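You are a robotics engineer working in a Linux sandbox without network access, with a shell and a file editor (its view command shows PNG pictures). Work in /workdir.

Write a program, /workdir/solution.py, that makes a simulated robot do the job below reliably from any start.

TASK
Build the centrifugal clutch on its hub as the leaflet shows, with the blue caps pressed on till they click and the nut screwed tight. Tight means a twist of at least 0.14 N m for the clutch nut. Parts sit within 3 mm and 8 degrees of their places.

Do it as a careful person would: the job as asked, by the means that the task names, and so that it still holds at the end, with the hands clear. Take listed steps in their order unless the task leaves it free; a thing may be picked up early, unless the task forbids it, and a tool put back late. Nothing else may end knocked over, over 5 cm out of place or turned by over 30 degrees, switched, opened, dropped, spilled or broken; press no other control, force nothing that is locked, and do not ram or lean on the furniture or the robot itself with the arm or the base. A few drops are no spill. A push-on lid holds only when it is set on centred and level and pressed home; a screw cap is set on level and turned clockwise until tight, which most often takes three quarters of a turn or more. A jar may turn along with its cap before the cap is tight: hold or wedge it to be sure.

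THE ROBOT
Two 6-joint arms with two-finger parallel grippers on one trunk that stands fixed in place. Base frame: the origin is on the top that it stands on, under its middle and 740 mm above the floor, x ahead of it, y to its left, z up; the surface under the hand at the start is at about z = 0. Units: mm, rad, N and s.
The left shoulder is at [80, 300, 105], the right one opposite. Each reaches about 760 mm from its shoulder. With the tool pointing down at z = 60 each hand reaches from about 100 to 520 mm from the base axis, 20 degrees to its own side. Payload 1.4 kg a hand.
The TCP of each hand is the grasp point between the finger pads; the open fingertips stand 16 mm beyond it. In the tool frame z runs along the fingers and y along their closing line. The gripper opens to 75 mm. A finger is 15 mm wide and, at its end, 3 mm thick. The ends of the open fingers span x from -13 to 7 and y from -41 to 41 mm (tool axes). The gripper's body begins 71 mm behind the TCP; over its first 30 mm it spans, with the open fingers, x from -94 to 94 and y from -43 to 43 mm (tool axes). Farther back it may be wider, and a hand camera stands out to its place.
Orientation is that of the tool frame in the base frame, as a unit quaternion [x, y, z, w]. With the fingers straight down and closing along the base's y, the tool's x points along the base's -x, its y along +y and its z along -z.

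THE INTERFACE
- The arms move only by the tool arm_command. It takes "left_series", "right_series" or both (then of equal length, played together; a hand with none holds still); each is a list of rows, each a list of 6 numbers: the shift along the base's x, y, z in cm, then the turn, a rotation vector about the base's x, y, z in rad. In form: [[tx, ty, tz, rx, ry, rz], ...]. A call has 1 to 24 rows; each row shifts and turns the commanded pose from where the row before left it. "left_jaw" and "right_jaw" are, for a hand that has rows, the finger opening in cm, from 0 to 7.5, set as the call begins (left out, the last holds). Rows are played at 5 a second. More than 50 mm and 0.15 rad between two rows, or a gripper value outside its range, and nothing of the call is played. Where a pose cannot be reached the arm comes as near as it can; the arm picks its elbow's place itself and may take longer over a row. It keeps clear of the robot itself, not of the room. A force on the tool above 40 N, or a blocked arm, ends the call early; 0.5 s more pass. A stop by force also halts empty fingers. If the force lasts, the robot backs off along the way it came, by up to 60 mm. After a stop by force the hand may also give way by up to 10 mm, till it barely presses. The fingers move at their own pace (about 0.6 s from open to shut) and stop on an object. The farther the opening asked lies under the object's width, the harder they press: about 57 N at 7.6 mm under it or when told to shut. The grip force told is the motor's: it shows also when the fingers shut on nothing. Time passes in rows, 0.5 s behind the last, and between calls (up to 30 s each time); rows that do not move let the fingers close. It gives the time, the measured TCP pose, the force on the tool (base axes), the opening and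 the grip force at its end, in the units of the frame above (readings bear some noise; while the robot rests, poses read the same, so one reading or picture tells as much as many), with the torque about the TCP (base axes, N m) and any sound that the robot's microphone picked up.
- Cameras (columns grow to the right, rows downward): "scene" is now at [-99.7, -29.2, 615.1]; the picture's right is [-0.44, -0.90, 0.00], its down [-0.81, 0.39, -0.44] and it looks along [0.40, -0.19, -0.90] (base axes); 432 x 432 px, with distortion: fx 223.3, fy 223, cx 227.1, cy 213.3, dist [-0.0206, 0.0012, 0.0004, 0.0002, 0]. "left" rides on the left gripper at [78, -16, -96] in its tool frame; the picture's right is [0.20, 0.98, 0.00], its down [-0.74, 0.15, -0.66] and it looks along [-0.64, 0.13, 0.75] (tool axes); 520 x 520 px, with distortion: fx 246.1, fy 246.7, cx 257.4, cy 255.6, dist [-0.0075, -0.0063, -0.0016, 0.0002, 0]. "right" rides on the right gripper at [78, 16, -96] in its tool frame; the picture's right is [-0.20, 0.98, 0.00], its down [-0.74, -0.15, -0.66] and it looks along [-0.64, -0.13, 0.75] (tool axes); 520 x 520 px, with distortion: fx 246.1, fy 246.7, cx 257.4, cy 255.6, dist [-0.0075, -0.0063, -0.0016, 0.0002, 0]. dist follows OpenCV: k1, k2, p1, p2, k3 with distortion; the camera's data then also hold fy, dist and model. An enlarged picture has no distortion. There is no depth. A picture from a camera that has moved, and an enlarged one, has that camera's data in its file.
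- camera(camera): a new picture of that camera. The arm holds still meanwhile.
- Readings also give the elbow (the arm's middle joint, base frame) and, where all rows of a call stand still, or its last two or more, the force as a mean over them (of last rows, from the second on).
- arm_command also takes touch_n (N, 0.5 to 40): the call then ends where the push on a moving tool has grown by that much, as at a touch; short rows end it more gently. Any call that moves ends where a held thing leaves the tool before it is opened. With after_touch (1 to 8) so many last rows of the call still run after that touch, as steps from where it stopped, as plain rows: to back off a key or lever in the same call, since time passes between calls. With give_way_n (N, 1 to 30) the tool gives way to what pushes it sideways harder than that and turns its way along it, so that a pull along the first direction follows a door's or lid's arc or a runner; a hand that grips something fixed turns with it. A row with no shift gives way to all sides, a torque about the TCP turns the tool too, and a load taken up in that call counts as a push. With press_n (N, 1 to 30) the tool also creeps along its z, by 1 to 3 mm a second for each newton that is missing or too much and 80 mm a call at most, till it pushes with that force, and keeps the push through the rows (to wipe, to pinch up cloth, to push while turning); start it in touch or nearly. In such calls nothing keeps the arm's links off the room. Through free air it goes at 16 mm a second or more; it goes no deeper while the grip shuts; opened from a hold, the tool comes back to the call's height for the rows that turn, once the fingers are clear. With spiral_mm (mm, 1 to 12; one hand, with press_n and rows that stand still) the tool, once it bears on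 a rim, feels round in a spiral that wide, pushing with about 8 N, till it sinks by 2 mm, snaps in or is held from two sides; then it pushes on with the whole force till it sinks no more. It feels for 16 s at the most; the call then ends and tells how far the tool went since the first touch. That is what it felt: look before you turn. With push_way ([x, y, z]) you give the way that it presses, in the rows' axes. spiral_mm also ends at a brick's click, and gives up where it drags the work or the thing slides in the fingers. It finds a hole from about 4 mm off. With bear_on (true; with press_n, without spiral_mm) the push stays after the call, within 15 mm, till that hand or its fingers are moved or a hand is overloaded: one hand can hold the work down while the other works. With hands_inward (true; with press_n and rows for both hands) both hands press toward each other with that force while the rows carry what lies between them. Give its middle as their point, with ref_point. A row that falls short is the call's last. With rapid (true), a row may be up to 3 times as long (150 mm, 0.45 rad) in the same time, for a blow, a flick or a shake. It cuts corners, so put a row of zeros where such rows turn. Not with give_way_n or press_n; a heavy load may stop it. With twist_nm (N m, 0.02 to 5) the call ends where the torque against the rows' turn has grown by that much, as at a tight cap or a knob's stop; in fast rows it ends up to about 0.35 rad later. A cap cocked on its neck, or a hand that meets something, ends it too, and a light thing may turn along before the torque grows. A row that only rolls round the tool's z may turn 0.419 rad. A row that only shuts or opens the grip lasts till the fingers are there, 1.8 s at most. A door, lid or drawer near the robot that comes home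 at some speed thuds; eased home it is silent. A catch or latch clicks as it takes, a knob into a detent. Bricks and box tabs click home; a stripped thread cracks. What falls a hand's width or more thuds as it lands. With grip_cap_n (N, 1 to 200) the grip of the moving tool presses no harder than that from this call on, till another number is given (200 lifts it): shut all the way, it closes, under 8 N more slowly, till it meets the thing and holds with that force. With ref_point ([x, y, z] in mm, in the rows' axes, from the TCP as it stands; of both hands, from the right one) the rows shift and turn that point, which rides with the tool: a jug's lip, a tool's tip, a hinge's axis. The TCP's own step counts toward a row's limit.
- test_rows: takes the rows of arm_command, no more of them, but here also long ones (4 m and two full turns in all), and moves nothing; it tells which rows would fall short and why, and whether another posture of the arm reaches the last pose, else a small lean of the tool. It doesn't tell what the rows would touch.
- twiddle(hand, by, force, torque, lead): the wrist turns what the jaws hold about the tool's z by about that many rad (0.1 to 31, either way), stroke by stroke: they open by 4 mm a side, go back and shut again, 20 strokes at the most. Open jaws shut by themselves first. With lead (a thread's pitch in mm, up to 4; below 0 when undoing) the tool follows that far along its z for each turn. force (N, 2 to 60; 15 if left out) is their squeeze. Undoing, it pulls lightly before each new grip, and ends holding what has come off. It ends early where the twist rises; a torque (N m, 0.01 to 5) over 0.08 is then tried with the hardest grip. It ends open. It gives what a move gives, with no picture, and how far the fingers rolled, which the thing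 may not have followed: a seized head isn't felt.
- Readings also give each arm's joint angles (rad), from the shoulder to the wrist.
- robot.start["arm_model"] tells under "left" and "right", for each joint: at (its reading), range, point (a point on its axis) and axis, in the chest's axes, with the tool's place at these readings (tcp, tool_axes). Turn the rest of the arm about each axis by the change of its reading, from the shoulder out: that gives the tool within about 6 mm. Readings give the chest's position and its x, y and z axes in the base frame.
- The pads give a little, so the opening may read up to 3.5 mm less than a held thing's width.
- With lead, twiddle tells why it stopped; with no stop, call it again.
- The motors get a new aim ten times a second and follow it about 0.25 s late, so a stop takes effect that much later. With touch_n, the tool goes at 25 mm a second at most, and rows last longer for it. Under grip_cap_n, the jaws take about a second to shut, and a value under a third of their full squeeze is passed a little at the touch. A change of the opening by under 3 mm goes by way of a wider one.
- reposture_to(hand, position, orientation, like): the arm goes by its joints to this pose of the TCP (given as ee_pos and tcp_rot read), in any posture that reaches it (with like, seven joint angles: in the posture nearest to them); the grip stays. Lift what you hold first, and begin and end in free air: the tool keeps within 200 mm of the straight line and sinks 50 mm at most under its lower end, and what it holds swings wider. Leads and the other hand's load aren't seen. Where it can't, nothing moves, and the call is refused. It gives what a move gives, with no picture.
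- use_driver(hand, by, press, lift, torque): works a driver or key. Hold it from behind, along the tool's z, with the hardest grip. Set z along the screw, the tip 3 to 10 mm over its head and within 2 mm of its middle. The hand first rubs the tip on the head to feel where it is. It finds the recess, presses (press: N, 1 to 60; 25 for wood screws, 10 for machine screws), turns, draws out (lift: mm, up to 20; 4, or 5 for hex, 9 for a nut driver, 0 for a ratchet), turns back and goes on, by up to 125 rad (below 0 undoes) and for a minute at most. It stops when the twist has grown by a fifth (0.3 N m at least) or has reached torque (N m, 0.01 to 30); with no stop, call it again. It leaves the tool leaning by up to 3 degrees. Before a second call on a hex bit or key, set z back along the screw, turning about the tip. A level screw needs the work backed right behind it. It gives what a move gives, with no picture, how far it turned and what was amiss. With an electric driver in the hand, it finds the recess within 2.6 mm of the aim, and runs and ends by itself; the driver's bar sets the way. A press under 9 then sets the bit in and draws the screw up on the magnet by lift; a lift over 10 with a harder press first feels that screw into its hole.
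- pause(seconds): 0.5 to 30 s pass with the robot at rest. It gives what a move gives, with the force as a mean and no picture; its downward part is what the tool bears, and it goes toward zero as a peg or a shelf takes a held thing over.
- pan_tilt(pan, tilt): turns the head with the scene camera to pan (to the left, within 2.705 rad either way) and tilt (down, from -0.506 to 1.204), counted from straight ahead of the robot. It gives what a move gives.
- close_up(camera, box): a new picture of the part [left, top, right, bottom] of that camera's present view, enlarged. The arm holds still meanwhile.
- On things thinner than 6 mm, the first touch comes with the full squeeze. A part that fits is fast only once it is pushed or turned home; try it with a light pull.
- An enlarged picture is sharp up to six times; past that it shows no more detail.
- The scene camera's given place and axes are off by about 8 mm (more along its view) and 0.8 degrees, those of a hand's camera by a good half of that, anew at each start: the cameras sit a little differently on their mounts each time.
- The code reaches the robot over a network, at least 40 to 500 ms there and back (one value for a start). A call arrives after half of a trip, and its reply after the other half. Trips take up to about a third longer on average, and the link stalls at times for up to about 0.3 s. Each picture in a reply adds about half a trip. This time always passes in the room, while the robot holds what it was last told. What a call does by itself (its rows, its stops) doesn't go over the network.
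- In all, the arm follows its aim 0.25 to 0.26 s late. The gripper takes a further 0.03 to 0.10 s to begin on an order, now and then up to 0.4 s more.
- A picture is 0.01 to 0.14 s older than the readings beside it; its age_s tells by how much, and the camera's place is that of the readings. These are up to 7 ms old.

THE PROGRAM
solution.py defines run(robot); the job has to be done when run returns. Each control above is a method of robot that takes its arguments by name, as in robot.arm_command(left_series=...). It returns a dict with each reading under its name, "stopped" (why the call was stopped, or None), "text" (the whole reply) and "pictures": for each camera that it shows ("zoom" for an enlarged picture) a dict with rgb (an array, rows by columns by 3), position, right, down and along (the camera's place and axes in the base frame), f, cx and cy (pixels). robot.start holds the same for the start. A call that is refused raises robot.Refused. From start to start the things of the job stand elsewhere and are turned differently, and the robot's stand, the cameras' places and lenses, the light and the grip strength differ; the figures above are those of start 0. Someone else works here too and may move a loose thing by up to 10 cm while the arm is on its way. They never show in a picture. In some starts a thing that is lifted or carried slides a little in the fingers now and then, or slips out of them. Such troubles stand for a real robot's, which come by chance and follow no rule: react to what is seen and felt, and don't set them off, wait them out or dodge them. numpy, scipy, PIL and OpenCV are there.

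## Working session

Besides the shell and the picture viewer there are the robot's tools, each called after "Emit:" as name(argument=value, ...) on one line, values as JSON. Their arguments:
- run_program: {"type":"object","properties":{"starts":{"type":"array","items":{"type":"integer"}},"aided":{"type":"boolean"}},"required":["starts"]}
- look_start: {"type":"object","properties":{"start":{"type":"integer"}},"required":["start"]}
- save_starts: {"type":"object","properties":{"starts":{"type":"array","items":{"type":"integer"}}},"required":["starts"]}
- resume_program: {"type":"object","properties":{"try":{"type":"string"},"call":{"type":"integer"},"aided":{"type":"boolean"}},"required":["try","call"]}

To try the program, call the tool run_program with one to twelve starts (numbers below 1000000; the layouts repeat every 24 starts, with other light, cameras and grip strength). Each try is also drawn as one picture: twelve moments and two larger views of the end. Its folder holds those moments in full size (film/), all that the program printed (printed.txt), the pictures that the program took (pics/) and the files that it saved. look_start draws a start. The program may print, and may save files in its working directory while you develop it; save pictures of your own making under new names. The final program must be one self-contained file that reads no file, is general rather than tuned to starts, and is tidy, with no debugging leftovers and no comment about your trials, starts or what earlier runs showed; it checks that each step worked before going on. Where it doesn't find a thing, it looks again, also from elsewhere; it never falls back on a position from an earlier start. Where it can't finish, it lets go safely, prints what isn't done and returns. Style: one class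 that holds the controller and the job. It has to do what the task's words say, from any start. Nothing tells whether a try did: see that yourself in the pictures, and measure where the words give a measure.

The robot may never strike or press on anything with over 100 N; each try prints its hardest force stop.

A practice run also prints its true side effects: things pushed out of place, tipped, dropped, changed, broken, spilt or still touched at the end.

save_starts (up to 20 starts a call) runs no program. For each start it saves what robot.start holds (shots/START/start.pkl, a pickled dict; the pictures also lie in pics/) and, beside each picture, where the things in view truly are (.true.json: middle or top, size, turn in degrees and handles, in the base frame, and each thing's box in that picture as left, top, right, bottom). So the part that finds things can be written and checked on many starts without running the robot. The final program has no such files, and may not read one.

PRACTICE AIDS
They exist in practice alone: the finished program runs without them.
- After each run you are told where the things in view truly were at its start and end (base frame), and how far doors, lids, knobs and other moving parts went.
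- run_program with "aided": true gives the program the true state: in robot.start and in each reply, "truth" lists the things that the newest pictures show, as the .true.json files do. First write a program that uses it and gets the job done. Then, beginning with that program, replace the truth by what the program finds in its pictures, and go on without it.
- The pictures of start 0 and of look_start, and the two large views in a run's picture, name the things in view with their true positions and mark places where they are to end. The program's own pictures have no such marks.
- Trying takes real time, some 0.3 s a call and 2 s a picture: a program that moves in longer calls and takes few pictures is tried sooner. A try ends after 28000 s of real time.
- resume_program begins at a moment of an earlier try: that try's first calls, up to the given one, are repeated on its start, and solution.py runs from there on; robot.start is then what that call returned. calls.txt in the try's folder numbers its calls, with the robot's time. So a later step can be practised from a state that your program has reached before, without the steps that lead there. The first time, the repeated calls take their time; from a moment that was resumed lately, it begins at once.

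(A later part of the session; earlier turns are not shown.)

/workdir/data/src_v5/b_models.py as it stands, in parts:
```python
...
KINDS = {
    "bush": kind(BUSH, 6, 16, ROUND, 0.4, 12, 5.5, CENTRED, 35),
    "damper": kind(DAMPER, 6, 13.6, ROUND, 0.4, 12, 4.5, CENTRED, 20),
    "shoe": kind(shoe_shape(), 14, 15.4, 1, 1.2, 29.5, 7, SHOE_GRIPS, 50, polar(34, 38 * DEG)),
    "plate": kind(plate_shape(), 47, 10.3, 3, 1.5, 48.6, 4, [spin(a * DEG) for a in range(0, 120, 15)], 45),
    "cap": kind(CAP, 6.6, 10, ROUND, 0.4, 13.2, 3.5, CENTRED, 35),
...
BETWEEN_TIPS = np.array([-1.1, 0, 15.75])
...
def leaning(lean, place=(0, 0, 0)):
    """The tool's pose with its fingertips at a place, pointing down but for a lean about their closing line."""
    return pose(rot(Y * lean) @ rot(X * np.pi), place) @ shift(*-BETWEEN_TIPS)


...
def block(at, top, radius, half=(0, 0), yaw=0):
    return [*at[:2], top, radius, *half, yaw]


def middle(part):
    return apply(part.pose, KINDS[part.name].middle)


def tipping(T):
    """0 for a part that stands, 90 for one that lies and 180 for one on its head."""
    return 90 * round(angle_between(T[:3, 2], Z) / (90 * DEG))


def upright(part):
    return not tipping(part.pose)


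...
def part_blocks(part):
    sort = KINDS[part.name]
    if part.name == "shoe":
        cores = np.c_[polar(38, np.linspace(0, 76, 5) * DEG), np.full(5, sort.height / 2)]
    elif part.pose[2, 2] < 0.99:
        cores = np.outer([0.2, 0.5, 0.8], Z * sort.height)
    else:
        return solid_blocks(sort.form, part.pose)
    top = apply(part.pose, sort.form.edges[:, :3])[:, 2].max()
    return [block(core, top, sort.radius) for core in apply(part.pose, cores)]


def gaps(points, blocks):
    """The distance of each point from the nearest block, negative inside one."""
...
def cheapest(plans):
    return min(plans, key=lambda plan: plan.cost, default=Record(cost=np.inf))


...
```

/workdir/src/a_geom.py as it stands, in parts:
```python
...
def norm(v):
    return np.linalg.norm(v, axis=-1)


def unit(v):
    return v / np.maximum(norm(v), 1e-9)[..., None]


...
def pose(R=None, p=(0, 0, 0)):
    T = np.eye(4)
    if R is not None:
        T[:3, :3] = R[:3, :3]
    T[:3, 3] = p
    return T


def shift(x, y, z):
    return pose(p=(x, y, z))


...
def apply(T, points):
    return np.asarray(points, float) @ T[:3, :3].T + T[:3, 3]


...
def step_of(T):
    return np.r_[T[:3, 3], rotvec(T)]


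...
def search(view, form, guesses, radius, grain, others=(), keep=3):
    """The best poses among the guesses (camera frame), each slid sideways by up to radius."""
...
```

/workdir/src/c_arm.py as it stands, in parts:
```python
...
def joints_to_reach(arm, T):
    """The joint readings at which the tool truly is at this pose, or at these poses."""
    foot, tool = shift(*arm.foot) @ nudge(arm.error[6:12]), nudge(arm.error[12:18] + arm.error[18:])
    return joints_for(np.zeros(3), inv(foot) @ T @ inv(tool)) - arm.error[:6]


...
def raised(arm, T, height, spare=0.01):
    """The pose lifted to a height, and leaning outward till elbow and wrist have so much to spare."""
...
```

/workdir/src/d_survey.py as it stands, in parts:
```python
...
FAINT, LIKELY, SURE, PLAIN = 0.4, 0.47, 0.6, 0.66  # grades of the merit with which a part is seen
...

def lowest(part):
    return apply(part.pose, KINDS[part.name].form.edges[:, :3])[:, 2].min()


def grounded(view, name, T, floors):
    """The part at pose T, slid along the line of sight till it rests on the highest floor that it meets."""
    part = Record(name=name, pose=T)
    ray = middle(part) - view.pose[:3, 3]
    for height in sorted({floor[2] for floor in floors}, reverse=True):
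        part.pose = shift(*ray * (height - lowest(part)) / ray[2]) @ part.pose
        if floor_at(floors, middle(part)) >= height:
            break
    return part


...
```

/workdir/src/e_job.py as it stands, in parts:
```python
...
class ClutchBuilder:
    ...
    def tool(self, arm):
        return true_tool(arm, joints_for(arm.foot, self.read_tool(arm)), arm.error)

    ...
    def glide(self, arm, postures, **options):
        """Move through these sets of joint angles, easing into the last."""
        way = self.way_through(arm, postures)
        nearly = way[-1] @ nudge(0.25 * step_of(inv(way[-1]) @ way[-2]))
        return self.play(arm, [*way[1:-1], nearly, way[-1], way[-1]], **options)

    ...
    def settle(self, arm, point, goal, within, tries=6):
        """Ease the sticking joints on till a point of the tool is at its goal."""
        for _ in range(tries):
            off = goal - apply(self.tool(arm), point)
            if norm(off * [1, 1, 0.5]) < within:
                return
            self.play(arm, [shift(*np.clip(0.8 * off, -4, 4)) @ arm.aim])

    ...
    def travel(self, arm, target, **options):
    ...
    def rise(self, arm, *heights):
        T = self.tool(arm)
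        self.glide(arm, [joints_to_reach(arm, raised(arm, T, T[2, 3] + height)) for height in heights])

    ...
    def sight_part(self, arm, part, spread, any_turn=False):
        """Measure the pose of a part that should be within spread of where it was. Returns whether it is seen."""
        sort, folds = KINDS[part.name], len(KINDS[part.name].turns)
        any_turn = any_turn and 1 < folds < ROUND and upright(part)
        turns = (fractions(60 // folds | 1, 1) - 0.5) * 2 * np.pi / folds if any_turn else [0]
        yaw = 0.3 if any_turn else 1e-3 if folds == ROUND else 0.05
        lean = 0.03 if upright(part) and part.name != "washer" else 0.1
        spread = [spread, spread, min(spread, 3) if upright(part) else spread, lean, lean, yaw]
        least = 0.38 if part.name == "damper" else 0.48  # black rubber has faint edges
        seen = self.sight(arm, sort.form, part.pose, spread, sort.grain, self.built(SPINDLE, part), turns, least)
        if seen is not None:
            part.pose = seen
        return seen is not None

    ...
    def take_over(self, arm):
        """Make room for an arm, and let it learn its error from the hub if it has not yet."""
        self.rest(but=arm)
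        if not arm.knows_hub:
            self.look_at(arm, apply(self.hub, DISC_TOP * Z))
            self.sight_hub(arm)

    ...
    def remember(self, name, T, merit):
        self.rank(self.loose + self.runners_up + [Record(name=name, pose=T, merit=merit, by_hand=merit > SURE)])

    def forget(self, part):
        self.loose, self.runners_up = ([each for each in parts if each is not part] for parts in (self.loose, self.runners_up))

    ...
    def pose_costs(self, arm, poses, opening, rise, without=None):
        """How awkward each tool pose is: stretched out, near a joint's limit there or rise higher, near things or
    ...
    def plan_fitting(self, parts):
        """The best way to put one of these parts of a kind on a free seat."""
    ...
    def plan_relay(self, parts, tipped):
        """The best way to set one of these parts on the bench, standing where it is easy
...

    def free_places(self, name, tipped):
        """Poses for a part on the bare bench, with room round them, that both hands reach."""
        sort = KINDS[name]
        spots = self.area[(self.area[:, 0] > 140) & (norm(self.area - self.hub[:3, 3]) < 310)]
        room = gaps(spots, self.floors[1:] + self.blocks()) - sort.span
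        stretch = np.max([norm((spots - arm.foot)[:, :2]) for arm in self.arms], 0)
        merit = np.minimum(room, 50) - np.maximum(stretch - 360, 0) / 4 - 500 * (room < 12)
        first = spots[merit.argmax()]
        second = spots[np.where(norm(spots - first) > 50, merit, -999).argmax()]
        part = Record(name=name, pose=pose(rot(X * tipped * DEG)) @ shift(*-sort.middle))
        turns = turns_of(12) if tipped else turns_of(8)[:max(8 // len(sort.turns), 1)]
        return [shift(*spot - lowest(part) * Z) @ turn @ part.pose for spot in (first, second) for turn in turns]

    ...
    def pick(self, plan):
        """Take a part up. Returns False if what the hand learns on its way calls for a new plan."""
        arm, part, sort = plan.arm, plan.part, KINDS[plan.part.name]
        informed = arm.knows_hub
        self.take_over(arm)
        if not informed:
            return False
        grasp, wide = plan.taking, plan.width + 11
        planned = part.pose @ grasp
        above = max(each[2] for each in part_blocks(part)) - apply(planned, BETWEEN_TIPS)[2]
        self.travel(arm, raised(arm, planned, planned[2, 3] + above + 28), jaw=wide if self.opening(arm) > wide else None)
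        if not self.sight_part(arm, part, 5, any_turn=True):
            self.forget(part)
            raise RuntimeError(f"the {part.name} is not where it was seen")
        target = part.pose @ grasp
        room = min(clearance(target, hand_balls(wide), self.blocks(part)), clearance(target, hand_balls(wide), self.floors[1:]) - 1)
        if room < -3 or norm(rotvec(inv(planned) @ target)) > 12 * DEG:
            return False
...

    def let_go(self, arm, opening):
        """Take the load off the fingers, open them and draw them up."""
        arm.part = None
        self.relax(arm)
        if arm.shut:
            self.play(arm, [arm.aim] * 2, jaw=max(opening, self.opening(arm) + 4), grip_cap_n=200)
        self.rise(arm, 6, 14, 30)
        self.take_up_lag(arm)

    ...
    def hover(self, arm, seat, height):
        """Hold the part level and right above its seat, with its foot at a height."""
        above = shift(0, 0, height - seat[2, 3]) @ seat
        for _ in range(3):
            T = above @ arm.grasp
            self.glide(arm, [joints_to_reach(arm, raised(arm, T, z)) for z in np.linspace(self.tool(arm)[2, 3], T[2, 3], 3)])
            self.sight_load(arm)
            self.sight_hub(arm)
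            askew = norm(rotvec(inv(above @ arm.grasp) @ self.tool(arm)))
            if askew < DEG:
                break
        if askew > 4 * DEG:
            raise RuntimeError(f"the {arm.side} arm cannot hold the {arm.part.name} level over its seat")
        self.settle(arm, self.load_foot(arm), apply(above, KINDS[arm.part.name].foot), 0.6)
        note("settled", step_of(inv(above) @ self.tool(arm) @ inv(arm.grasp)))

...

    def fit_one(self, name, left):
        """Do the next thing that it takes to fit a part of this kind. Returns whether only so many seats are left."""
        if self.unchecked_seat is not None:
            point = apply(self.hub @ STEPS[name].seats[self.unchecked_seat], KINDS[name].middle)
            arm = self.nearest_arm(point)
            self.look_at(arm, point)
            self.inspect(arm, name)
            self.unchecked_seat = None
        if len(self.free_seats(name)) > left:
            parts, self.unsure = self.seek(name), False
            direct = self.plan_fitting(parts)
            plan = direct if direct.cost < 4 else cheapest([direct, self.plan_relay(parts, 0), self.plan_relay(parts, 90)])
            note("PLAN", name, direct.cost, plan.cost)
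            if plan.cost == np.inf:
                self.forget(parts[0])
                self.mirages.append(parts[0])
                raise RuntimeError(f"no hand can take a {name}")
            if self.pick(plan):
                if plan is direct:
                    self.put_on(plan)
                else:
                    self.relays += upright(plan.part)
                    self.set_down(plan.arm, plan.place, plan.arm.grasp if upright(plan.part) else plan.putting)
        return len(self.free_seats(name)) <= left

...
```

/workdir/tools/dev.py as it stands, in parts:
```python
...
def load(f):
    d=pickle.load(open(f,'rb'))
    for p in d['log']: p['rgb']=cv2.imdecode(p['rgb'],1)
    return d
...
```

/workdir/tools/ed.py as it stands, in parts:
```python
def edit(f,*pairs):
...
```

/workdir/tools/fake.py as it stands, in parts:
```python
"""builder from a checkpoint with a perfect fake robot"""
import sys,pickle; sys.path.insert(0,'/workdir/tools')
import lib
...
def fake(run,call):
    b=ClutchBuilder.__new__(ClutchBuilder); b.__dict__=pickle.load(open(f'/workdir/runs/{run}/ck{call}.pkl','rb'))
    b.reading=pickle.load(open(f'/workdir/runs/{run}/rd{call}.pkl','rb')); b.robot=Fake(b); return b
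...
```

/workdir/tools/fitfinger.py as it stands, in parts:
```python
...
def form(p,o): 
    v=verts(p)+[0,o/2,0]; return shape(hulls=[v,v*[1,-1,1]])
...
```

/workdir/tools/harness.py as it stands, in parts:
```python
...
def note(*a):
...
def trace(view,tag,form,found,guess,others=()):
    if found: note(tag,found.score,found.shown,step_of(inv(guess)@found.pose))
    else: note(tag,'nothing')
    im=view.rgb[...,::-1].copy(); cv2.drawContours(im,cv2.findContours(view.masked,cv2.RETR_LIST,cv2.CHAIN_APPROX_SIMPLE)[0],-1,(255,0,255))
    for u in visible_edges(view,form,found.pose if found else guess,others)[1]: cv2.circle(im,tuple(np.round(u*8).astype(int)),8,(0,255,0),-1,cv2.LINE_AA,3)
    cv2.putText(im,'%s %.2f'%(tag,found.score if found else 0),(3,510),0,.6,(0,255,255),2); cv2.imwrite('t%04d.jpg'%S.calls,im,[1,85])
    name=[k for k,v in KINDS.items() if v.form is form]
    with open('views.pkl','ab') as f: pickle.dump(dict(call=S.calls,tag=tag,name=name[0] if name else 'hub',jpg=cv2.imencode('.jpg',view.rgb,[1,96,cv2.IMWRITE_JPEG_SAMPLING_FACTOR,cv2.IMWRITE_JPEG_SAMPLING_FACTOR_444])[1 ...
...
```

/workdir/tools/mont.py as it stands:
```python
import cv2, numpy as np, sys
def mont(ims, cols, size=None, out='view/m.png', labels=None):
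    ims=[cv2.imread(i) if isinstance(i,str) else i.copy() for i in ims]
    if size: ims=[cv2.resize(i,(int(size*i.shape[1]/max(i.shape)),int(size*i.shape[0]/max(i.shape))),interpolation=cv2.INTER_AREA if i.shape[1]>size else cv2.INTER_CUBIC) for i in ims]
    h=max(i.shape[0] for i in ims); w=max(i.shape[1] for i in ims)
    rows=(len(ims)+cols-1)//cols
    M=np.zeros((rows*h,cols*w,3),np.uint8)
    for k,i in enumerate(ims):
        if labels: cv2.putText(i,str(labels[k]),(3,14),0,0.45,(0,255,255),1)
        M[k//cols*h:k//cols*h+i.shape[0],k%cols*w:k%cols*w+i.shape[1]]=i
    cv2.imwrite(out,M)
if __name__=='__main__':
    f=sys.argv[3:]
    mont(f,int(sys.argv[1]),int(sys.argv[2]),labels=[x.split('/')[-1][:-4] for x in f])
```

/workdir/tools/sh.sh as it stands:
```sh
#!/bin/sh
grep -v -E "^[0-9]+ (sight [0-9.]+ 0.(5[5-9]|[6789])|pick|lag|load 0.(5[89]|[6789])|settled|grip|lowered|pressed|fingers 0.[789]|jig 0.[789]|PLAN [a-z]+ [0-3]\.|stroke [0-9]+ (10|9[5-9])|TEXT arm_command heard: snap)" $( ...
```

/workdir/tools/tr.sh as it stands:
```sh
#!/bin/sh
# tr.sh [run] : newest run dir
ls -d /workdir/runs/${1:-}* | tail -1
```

View /workdir/view/m.png

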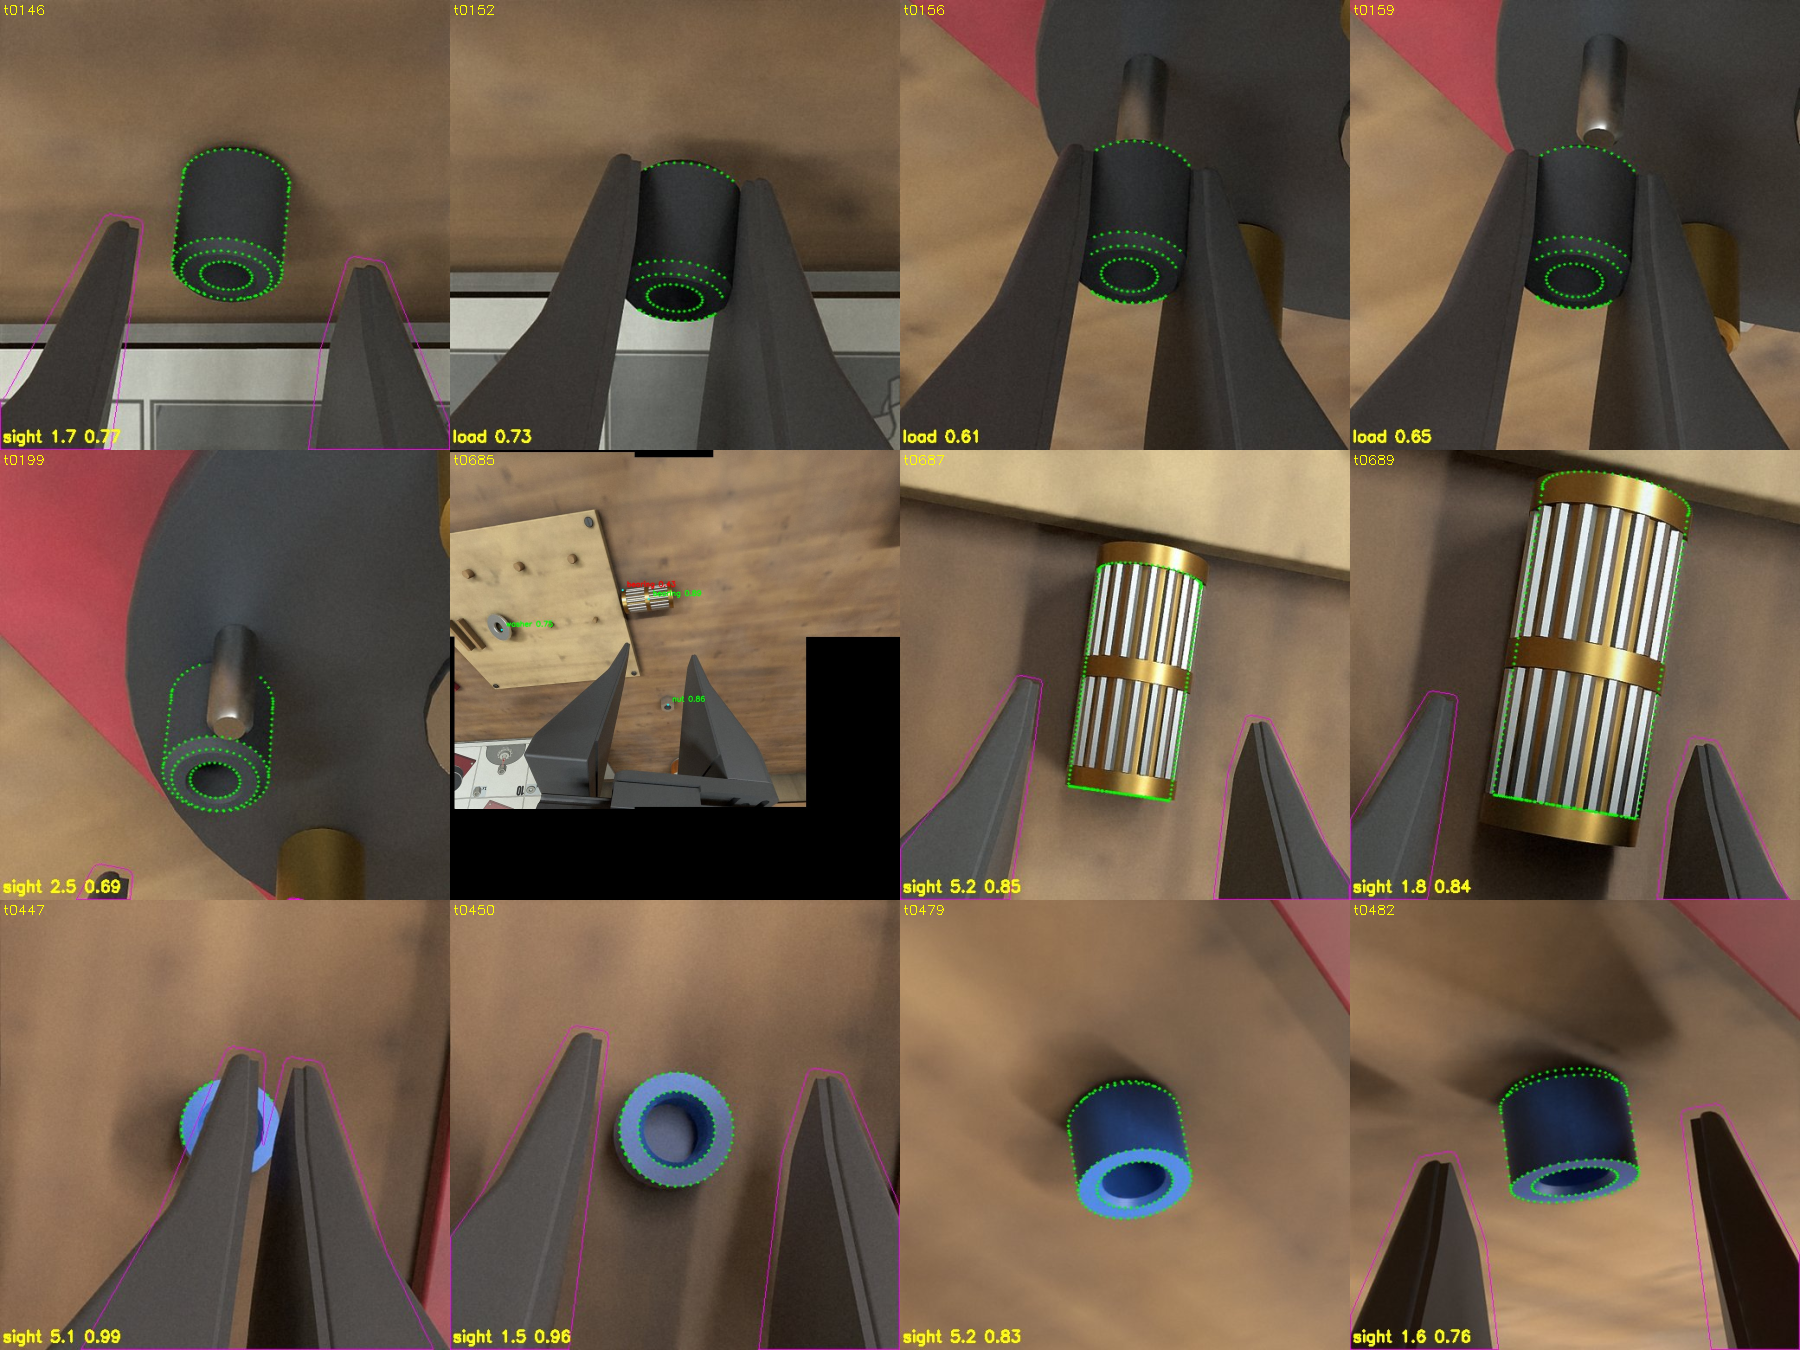

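```bash
cd /workdir && cat > tools/stat.py_ <<'E'
import glob,re,sys,collections,numpy as np
np.set_printoptions(precision=2,suppress=True,linewidth=200)
R=collections.defaultdict(list)
vec=lambda l:np.array(re.search(r'\[(.*?)\]',l).group(1).split(),float)
for f in sorted(sum((glob.glob('/workdir/runs/%s*/trace.txt'%p) for p in sys.argv[1:]),[])):
    cur=None
    for l in open(f):
        w=l.split()
        if len(w)<3: continue
        if w[1]=='pick': cur=dict(name=w[2],pick=vec(l),loads=[],low=[],at=f.split('/')[-2]+':'+w[0],hov=0); R[w[2]].append(cur)
        elif cur and w[1]=='load': cur['loads'].append(vec(l))
        elif cur and w[1]=='settled': cur['hov']+=1
        elif cur and w[1]=='lowered': cur['low'].append((float(w[2]),float(w[3])))
for n,L in R.items():
    L=[c for c in L if c['low']]
    A=np.array([np.sum(c['loads'],0) for c in L]); tries=np.array([sum(h==c['low'][0][0] for h,z in c['low']) for c in L])
    print(n,len(L),'mean',A.mean(0),'sd',A.std(0),'tries',np.bincount(tries)[1:])
    for c,t,a in zip(L,tries,A):
        if t>2: print('    ',c['at'],t,a,c['pick'][:3])
E
python3 tools/stat.py_ 04
```

```text
bush 77 mean [-0.11 -0.05  0.42  0.04 -0.12  0.  ] sd [0.8  0.1  1.06 0.21 0.75 0.  ] tries [73  0  0  4]
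     041_start31:36 4 [ 0.3 -0.1 -1.4  0.  -0.4  0. ] [-0.5 -0.3 -0.7]
     046_start100:84 4 [-1.2 -0.1  0.9 -0.7 -0.5  0. ] [0.6 0.3 0.8]
     046_start96:69 4 [-0.5  0.1  1.1 -0.1  0.   0. ] [-0.2  0.4  0.4]
     047_start111:61 4 [-1.6 -0.1  1.7  0.   0.1  0. ] [-0.1  0.3  0.4]
cap 71 mean [ 0.25 -0.04  0.7  -0.02 -0.18  0.  ] sd [0.8  0.13 0.91 0.43 0.57 0.  ] tries [67  1  1  0  0  0  0  0  2]
     042_start45:412 3 [ 1.2 -0.1  0.  -0.4 -1.   0. ] [-0.7 -0.9 -0.1]
     046_start105:372 9 [ 1.4 -0.1 -0.5 -0.4  0.6  0. ] [-1.1 -0.1 -0.3]
     046_start108:430 9 [ 0.7 -0.1  1.3  0.1  0.3  0. ] [-0.7  0.1  0.9]
damper 76 mean [ 0.06 -0.02  1.32  0.02  0.42 -0.  ] sd [0.98 0.13 1.38 0.33 1.02 0.01] tries [69  2  0  4  0  0  0  0  1]
     042_start34:215 4 [-1.   0.  -0.9  0.2  0.1  0. ] [-0.1  0.4  1.3]
     047_start109:116 4 [-0.1  0.2  1.8  0.3  0.4  0. ] [ 0.4  0.2 -0.4]
     047_start110:111 4 [-0.2 -0.2  2.8 -0.1  0.8  0. ] [ 0.  -0.2  0.1]
     047_start116:147 4 [-0.1  0.   1.4  0.1  0.4  0. ] [ 0.2 -1.4  0.2]
     047_start119:149 9 [ 2.7 -0.1  2.5  0.3  8.   0. ] [-0.7 -0.   0.5]
shoe 74 mean [ 0.24 -0.11  1.04 -0.4   0.21  0.21] sd [0.54 0.56 0.87 0.63 0.47 1.31] tries [58  6  2  7  0  0  1]
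     041_start70:216 4 [ 0.4 -0.1  1.   0.   0.1  1.2] [-0.5  0.7  0.6]
     042_start43:317 4 [ 0.3 -0.4 -0.3 -0.6  0.1  2.7] [-0.9 -0.1  0.4]
     046_start100:268 7 [ 0.6 -0.4  0.2 -0.4  0.2  1.2] [-0.4  0.   0.5]
     046_start102:213 4 [ 0.7 -1.1  2.2 -0.5  0.5  1.8] [-0.1  0.4  0.2]
     047_start109:201 4 [ 0.3  0.1  1.1 -0.2  0.6  1.2] [-0.7 -0.2 -0.6]
     047_start112:321 4 [ 0.4 -0.4  1.6 -0.8  0.4 -0.6] [1.  0.  0.8]
     047_start113:254 4 [ 0.3 -0.6  0.8 -0.4 -0.3 -0.1] [-0.2 -0.1  0.7]
     047_start114:183 3 [-0.4  0.4  1.4 -0.2  0.3 -1. ] [ 0.3 -1.4  1. ]
     047_start123:196 3 [-0.6  0.2  0.5 -0.5  0.7 -2.2] [-0.6 -0.2 -0.3]
     047_start129:313 4 [ 0.2 -0.5  0.3 -1.5 -0.8 -1.2] [-0.6 -0.3 -0.7]
plate 23 mean [ 0.04  0.19 -0.33 -0.03  0.03 -0.16] sd [0.34 0.64 0.89 0.8  0.44 0.42] tries [21  2]
bearing 22 mean [ 0.05 -0.01  0.1   0.03  0.06  0.  ] sd [0.82 0.15 1.42 0.22 0.26 0.  ] tries [22]
drum 22 mean [0.15 0.15 0.06 0.13 0.13 0.08] sd [0.87 0.3  0.95 0.37 1.04 0.2 ] tries [21  0  0  0  0  1]
     046_start108:657 6 [ 3.4  1.2 -0.2  1.2 -3.7 -0.2] [ 0.3 -0.4 -0.1]
washer 21 mean [-0.06 -0.06  0.71 -0.29  0.2   0.  ] sd [0.99 0.06 1.42 0.88 0.35 0.  ] tries [21]
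nut 21 mean [ 0.04 -0.04  0.68 -0.02 -0.15  0.06] sd [0.63 0.07 1.41 0.39 0.29 0.24] tries [9 5 5 1 0 1]
     041_start31:677 3 [ 0.2  0.1  0.8  0.3 -0.2  0. ] [ 0.  -0.   0.7]
     042_start26:596 3 [-0.4  0.   3.6  0.3 -0.3 -0.6] [0.4 0.9 2.8]
     042_start43:728 3 [ 0.5  0.  -0.2  0.1 -0.1  0. ] [-0.1  1.2  0.7]
     042_start45:665 6 [-0.3  0.   1.6 -0.1 -0.4  0.1] [0.7 0.1 0.9]
     046_start102:538 3 [ 0.5  0.   2.1  0.  -0.4  0.3] [ 0.5 -0.5  0.9]
     047_start113:519 4 [-0.3  0.   1.8 -0.1 -0.8 -0.2] [-0.5  0.4  0.2]
     047_start116:514 3 [-0.4  0.   0.8  0.2 -0.3  0.4] [0.4 0.1 0.6]
```

```bash
cd /workdir && python3 - <<'E'
import pickle,numpy as np
T=pickle.load(open('data/truth.pkl','rb'))
for t in T[4]: print(t['name'],t['centre'],t['yaw'],t['tilt'],'%.0f'%np.hypot(t['centre'][0]-60,t['centre'][1]+300))
E
ls runs/046_start100/t00[0-5]*; tools/sh.sh 046_start100 | head -30; python3 tools/mont.py 2 900 $(ls runs/046_start100/sv*.pkl | sed 's/.*sv//; s/.pkl//' | sort -n | head -1 | xargs printf 'runs/046_start100/t%04d.jpg') runs/046_start100/film/00*
```

```text
bronze pivot bush [244.0, -540.0, 8.0] 84.0 0 302
rubber damper [533.0, -561.0, 16.0] 14.0 0 540
clutch shoe [412.0, -479.0, 8.0] -98.0 0 395
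rubber damper [330.0, -599.0, 7.0] -86.0 0 403
clutch shoe [527.0, -364.0, 8.0] 177.0 0 471
bronze pivot bush [453.0, -560.0, 17.0] 60.0 0 471
rubber damper [257.0, -418.0, 15.0] 164.0 0 230
clutch shoe [311.0, -233.0, 8.0] -28.0 0 260
side plate [341.0, -41.0, 6.0] -81.0 0 382
needle bearing [631.0, -353.0, 24.0] -59.0 0 573
sprocket drum [-46.0, -181.0, 24.0] -67.0 0 159
thrust washer [500.0, -506.0, 11.0] 107.0 0 486
blue retaining cap [261.0, -498.0, 5.0] 52.0 0 282
blue retaining cap [143.0, -465.0, 5.0] 27.0 0 185
blue retaining cap [177.0, -399.0, 5.0] -47.0 0 153
bronze pivot bush [406.0, -334.0, 8.0] -38.0 0 348
runs/046_start100/t0001.jpg
runs/046_start100/t0002.jpg
runs/046_start100/t0014.jpg
runs/046_start100/t0031.jpg
runs/046_start100/t0033.jpg
runs/046_start100/t0035.jpg
runs/046_start100/t0037.jpg
runs/046_start100/t0042.jpg
runs/046_start100/t0044.jpg
runs/046_start100/t0046.jpg
runs/046_start100/t0047.jpg
runs/046_start100/t0055.jpg
runs/046_start100/t0056.jpg
runs/046_start100/t0058.jpg
14 jig 0.51 0.95 [0.0 0.0 0.0 0.0 0.0 0.0]
31 SURVEY 14 cap 0.64 bearing 0.63 damper 0.62 shoe 0.61 shoe 0.60 cap 0.60 cap 0.58 damper 0.58 ~bush 0.56T ~bush 0.55T
56:bush[-0.1 0.7 0.9] 78:bush[-0.5 -0.3 1.1] 109:bush[-0.2 0.1 1.2] 133:damper[-0.2 0.2 0.5] 156:damper[0.2 0.2 0.6] 
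164 close damper 0.86 0 -> 0.88 0 0.88 1.00 1.00 0.00
164 SURVEY 9 damper 0.88h cap 0.64 bearing 0.63 shoe 0.61 shoe 0.60 cap 0.60 cap 0.58 ~bush 0.56T ~bush 0.55T
174 load 0.57 0.55 [0.9 -0.2 3.5 0.1 1.6 0.0]
178 load 0.54 0.52 [-0.5 0.1 -0.4 -0.1 0.0 -0.0]
190:damper[-0.2 -0.0 0.3] 219:shoe[0.2 0.6 -0.4] 244:shoe[-0.8 -0.3 -0.4] 
244 PLAN shoe 13.74 11.51
257 SETDOWN 0.67 2.56 [0.0 -0.0 -1.0] [-0.4 0.0 6.8]
310:shoe[0.3 -0.4 -0.2] 
329 SURVEY 5 cap 0.63 bearing 0.62 cap 0.60 cap 0.57
336 SURVEY 5 cap 0.63 bearing 0.62 cap 0.60 cap 0.57
343 SURVEY 5 cap 0.63 bearing 0.62 cap 0.60 cap 0.57
349 SURVEY 5 cap 0.63 bearing 0.62 cap 0.60 cap 0.57
356 SURVEY 5 cap 0.63 bearing 0.62 cap 0.60 cap 0.57
360 SURVEY 5 cap 0.63 bearing 0.62 cap 0.60 cap 0.57
366 SURVEY 5 cap 0.63 bearing 0.62 cap 0.60 cap 0.57
373 SURVEY 5 cap 0.63 bearing 0.62 cap 0.60 cap 0.57
380 SURVEY 5 cap 0.63 bearing 0.62 cap 0.60 cap 0.57
386 SURVEY 5 cap 0.63 bearing 0.62 cap 0.60 cap 0.57
390 SURVEY 5 cap 0.63 bearing 0.62 cap 0.60 cap 0.57
397 SURVEY 5 cap 0.63 bearing 0.62 cap 0.60 cap 0.57
401 SURVEY 5 cap 0.63 bearing 0.62 cap 0.60 cap 0.57
408 SURVEY 5 cap 0.63 bearing 0.62 cap 0.60 cap 0.57
415 SURVEY 5 cap 0.63 bearing 0.62 cap 0.60 cap 0.57
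421 SURVEY 5 cap 0.63 bearing 0.62 cap 0.60 cap 0.57
428 SURVEY 5 cap 0.63 bearing 0.62 cap 0.60 cap 0.57
435 SURVEY 5 cap 0.63 bearing 0.62 cap 0.60 cap 0.57
442 SURVEY 5 cap 0.63 bearing 0.62 cap 0.60 cap 0.57
```

View /workdir/view/m.png

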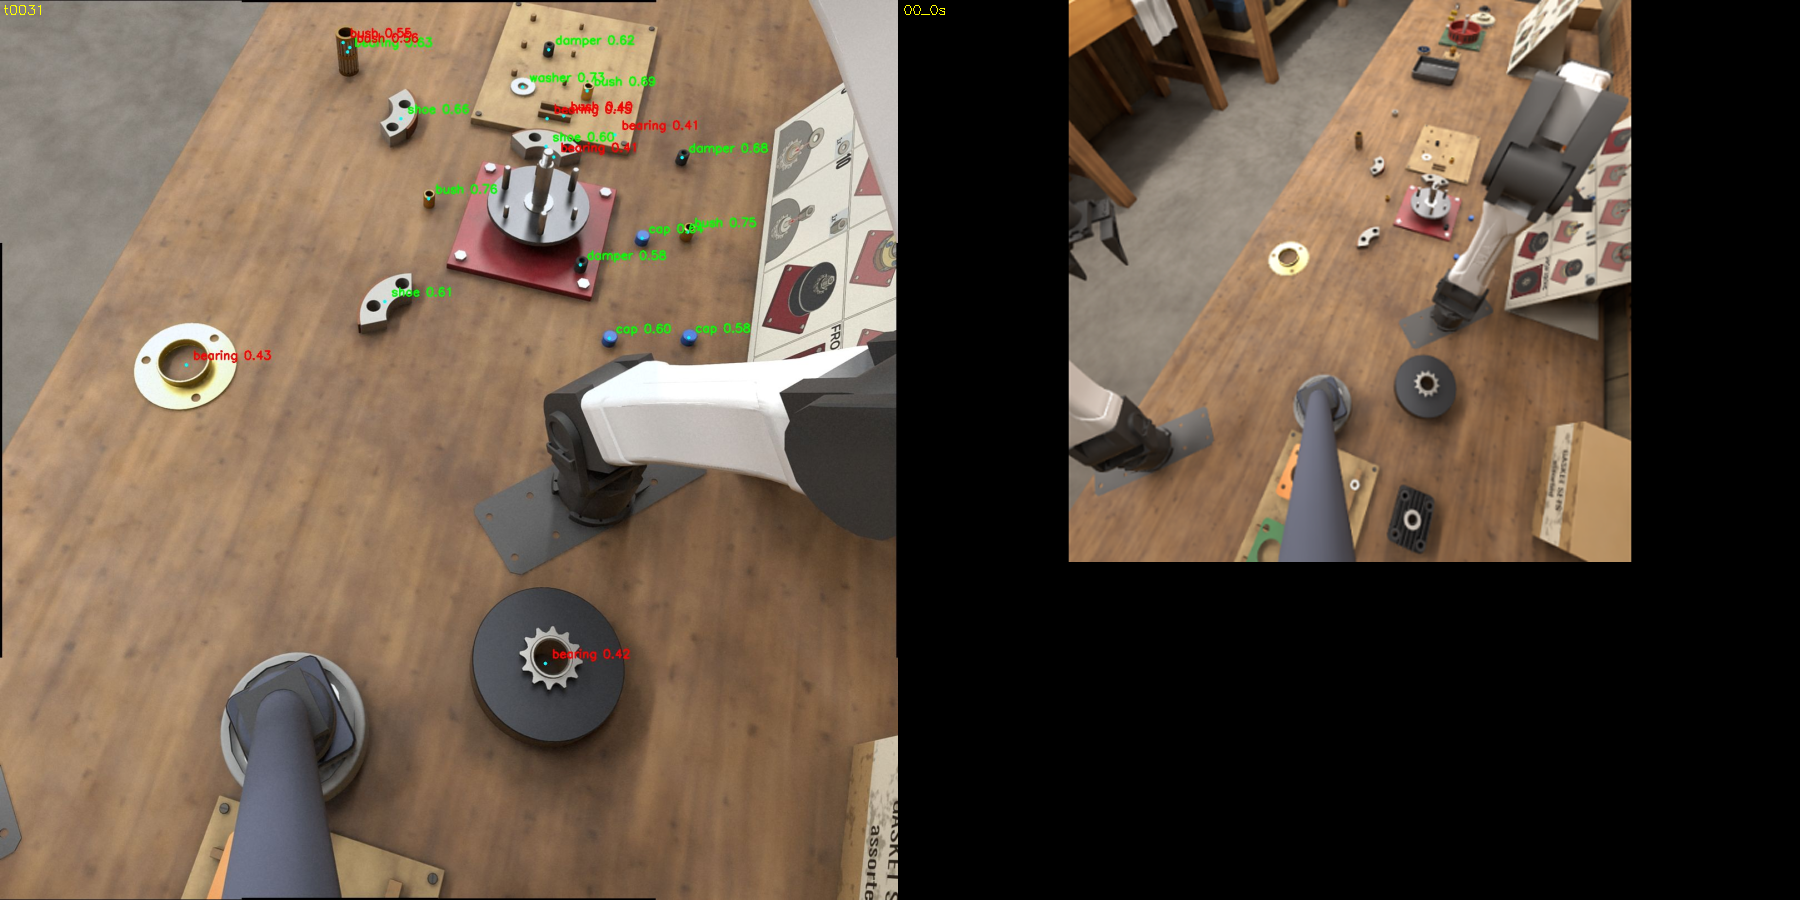

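```bash
cd /workdir && cat > /tmp/e.py <<'E'
import sys; sys.path.insert(0,'/workdir/tools')
from ed import edit
edit('src/e_job.py',
'''lean = 0.03 if upright(part) and part.name != "washer" else 0.1''','''lean = 0.1 if tipping(part.pose) == 90 or part.name == "washer" else 0.03''',
'''        for _ in range(3):
            self.hover(arm, seat, step.entries[0] + 2.5)
''','''        for nearer in (0, 0, 1.5, -1.5):  # a camera judges worst how far away a thing is
            self.hover(arm, shift(*nearer * unit(high[:2, 0]), 0) @ seat, step.entries[0] + 2.5)
''',
'max(each[2] for each in part_blocks(part)) - apply','highest(part) - apply',
'''    def free_places(''','''    def plan_drag(self, part):
        """The best way to draw a part, with shut fingertips on its top, toward where a hand can take it."""
        touches = np.array([turn @ pose(rot(Y * lean * DEG)) @ roll @ leaning(0)
                            for turn in turns_of(18) for lean in (0, 20, 35, 44, 50) for roll in turns_of(18)])
        touches = shift(*middle(part)[:2], highest(part)) @ touches
        stands, plans = self.free_places(part.name, 0), []
        blocks = self.blocks(part) + [floor for floor in self.floors if floor[2] > lowest(part) + 4]
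        for arm, way in product(self.arms, 75 * turns_of(12)[:, :3, 0]):
            if gaps(middle(part) * [1, 1, 0] + np.linspace(way / 5, way, 5), blocks).min() > KINDS[part.name].radius:
                there = Record(name=part.name, pose=shift(*way) @ part.pose)
                onward = min(cheapest(self.plan(arm, there, stands, 15)).cost, 20) + norm(middle(there) - stands[0][:3, 3]) / 50
                costs = sum(self.pose_costs(arm, shift(*way * share) @ touches, 3, 10, part) for share in (0, 1))
                plans.append(Record(cost=onward + costs.min(), arm=arm, part=part, touch=touches[costs.argmin()], way=way))
        return cheapest(plans)

    def free_places(''',
'''    def let_go(''','''    def drag(self, plan):
        arm, part, expected = plan.arm, plan.part, middle(plan.part)
        self.take_over(arm)
        self.travel(arm, raised(arm, plan.touch, plan.touch[2, 3] + 25), jaw=40)
        self.forget(part)
        if not self.sight_part(arm, part, 5, any_turn=True):
            raise RuntimeError(f"the {part.name} is not where it was seen")
        above = shift(*middle(part) - expected + 3 * Z) @ plan.touch
        self.glide(arm, [joints_to_reach(arm, above)], jaw=1)
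        self.settle(arm, BETWEEN_TIPS, apply(above, BETWEEN_TIPS), 1.5)
        note("DRAG", step_of(inv(above) @ self.tool(arm)), plan.way)
        self.glide(arm, [joints_to_reach(arm, shift(*plan.way * share - 16 * Z) @ above) for share in np.linspace(0, 1, 12)])
        self.rise(arm, 5, 15, 35)
        self.remember(part.name, shift(*plan.way) @ part.pose, SURE)

    def let_go(''',
'''            if plan.cost == np.inf:
                self.forget(parts[0])
                self.mirages.append(parts[0])
                raise RuntimeError(f"no hand can take a {name}")
            if self.pick(plan):
''','''            if plan.cost == np.inf:
                self.free_up(parts[0])
            elif self.pick(plan):
''',
'''    def fit_one(''','''    def free_up(self, part):
        """Look closely at a part that no hand can take, and if it is so, draw it away from there."""
        if not part.by_hand:
            part.merit = SURE
            return
        plan = self.plan_drag(part)
        if plan.cost == np.inf:
            self.forget(part)
            self.mirages.append(part)
            raise RuntimeError(f"no hand gets at a {part.name}")
        self.drag(plan)

    def fit_one(''')
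edit('src/b_models.py',
'''    top = apply(part.pose, sort.form.edges[:, :3])[:, 2].max()
    return [block(core, top, sort.radius)''','''    return [block(core, highest(part), sort.radius)''',
'def tipping(T)','''def lowest(part):
    return apply(part.pose, KINDS[part.name].form.edges[:, :3])[:, 2].min()


def highest(part):
    return apply(part.pose, KINDS[part.name].form.edges[:, :3])[:, 2].max()


def tipping(T)''')
edit('src/d_survey.py',('def lowest(part)','def grounded'),'')
E
python3 /tmp/e.py; cat > /tmp/a.py <<'E'
import sys,time; sys.path.insert(0,'/workdir/tools')
from fake import *
b=fake('046_start100',310); print(b.arms[1].error/UNITS)
b.loose=[]
for xy in ([725,-522],[740,-527],[700,-515]):
  nut=Record(name='nut',pose=shift(*xy,0),merit=.9,by_hand=True); b.loose=[nut]
  t=time.time(); print(b.plan_fitting([nut]).cost,b.plan_relay([nut],0).cost); p=b.plan_drag(nut); print(p.cost,time.time()-t)
  if p.cost<99:
    print(p.way,joints_to_reach(p.arm,p.touch),p.touch[:3,:3])
    nut.pose=shift(*p.way)@nut.pose; print(b.plan_fitting([nut]).cost,b.plan_relay([nut],0).cost)
E
python3 /tmp/a.py
```

```text
[ 0.44  0.82  0.38  2.28 -0.06 -0.28 -7.3  23.08 -1.87 -0.14 -1.41  0.    1.63  0.05 -1.01 -0.08  0.03 -0.31  0.09  0.15  0.45  0.01  0.01  0.01]
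inf inf
33.142146647728545 0.41358160972595215
[-64.95  37.5    0.  ] [-0.28  1.21  0.71  0.31  0.06 -1.69] [[-0.23 -0.65  0.72]
 [-0.96  0.05 -0.26]
 [ 0.13 -0.75 -0.64]]
inf inf
inf inf
38.334372248701136 0.3829762935638428
[-37.5   64.95   0.  ] [-0.37  1.3   0.51  0.45 -0.27 -1.98] [[ 0.11 -0.63  0.77]
 [-0.98 -0.17 -0.  ]
 [ 0.13 -0.75 -0.64]]
inf inf
inf inf
31.807081873575417 0.4242730140686035
[-64.95  37.5    0.  ] [-0.28  1.04  1.03  0.16  0.06 -1.69] [[-0.23 -0.65  0.72]
 [-0.96  0.05 -0.26]
 [ 0.13 -0.75 -0.64]]
inf inf
```

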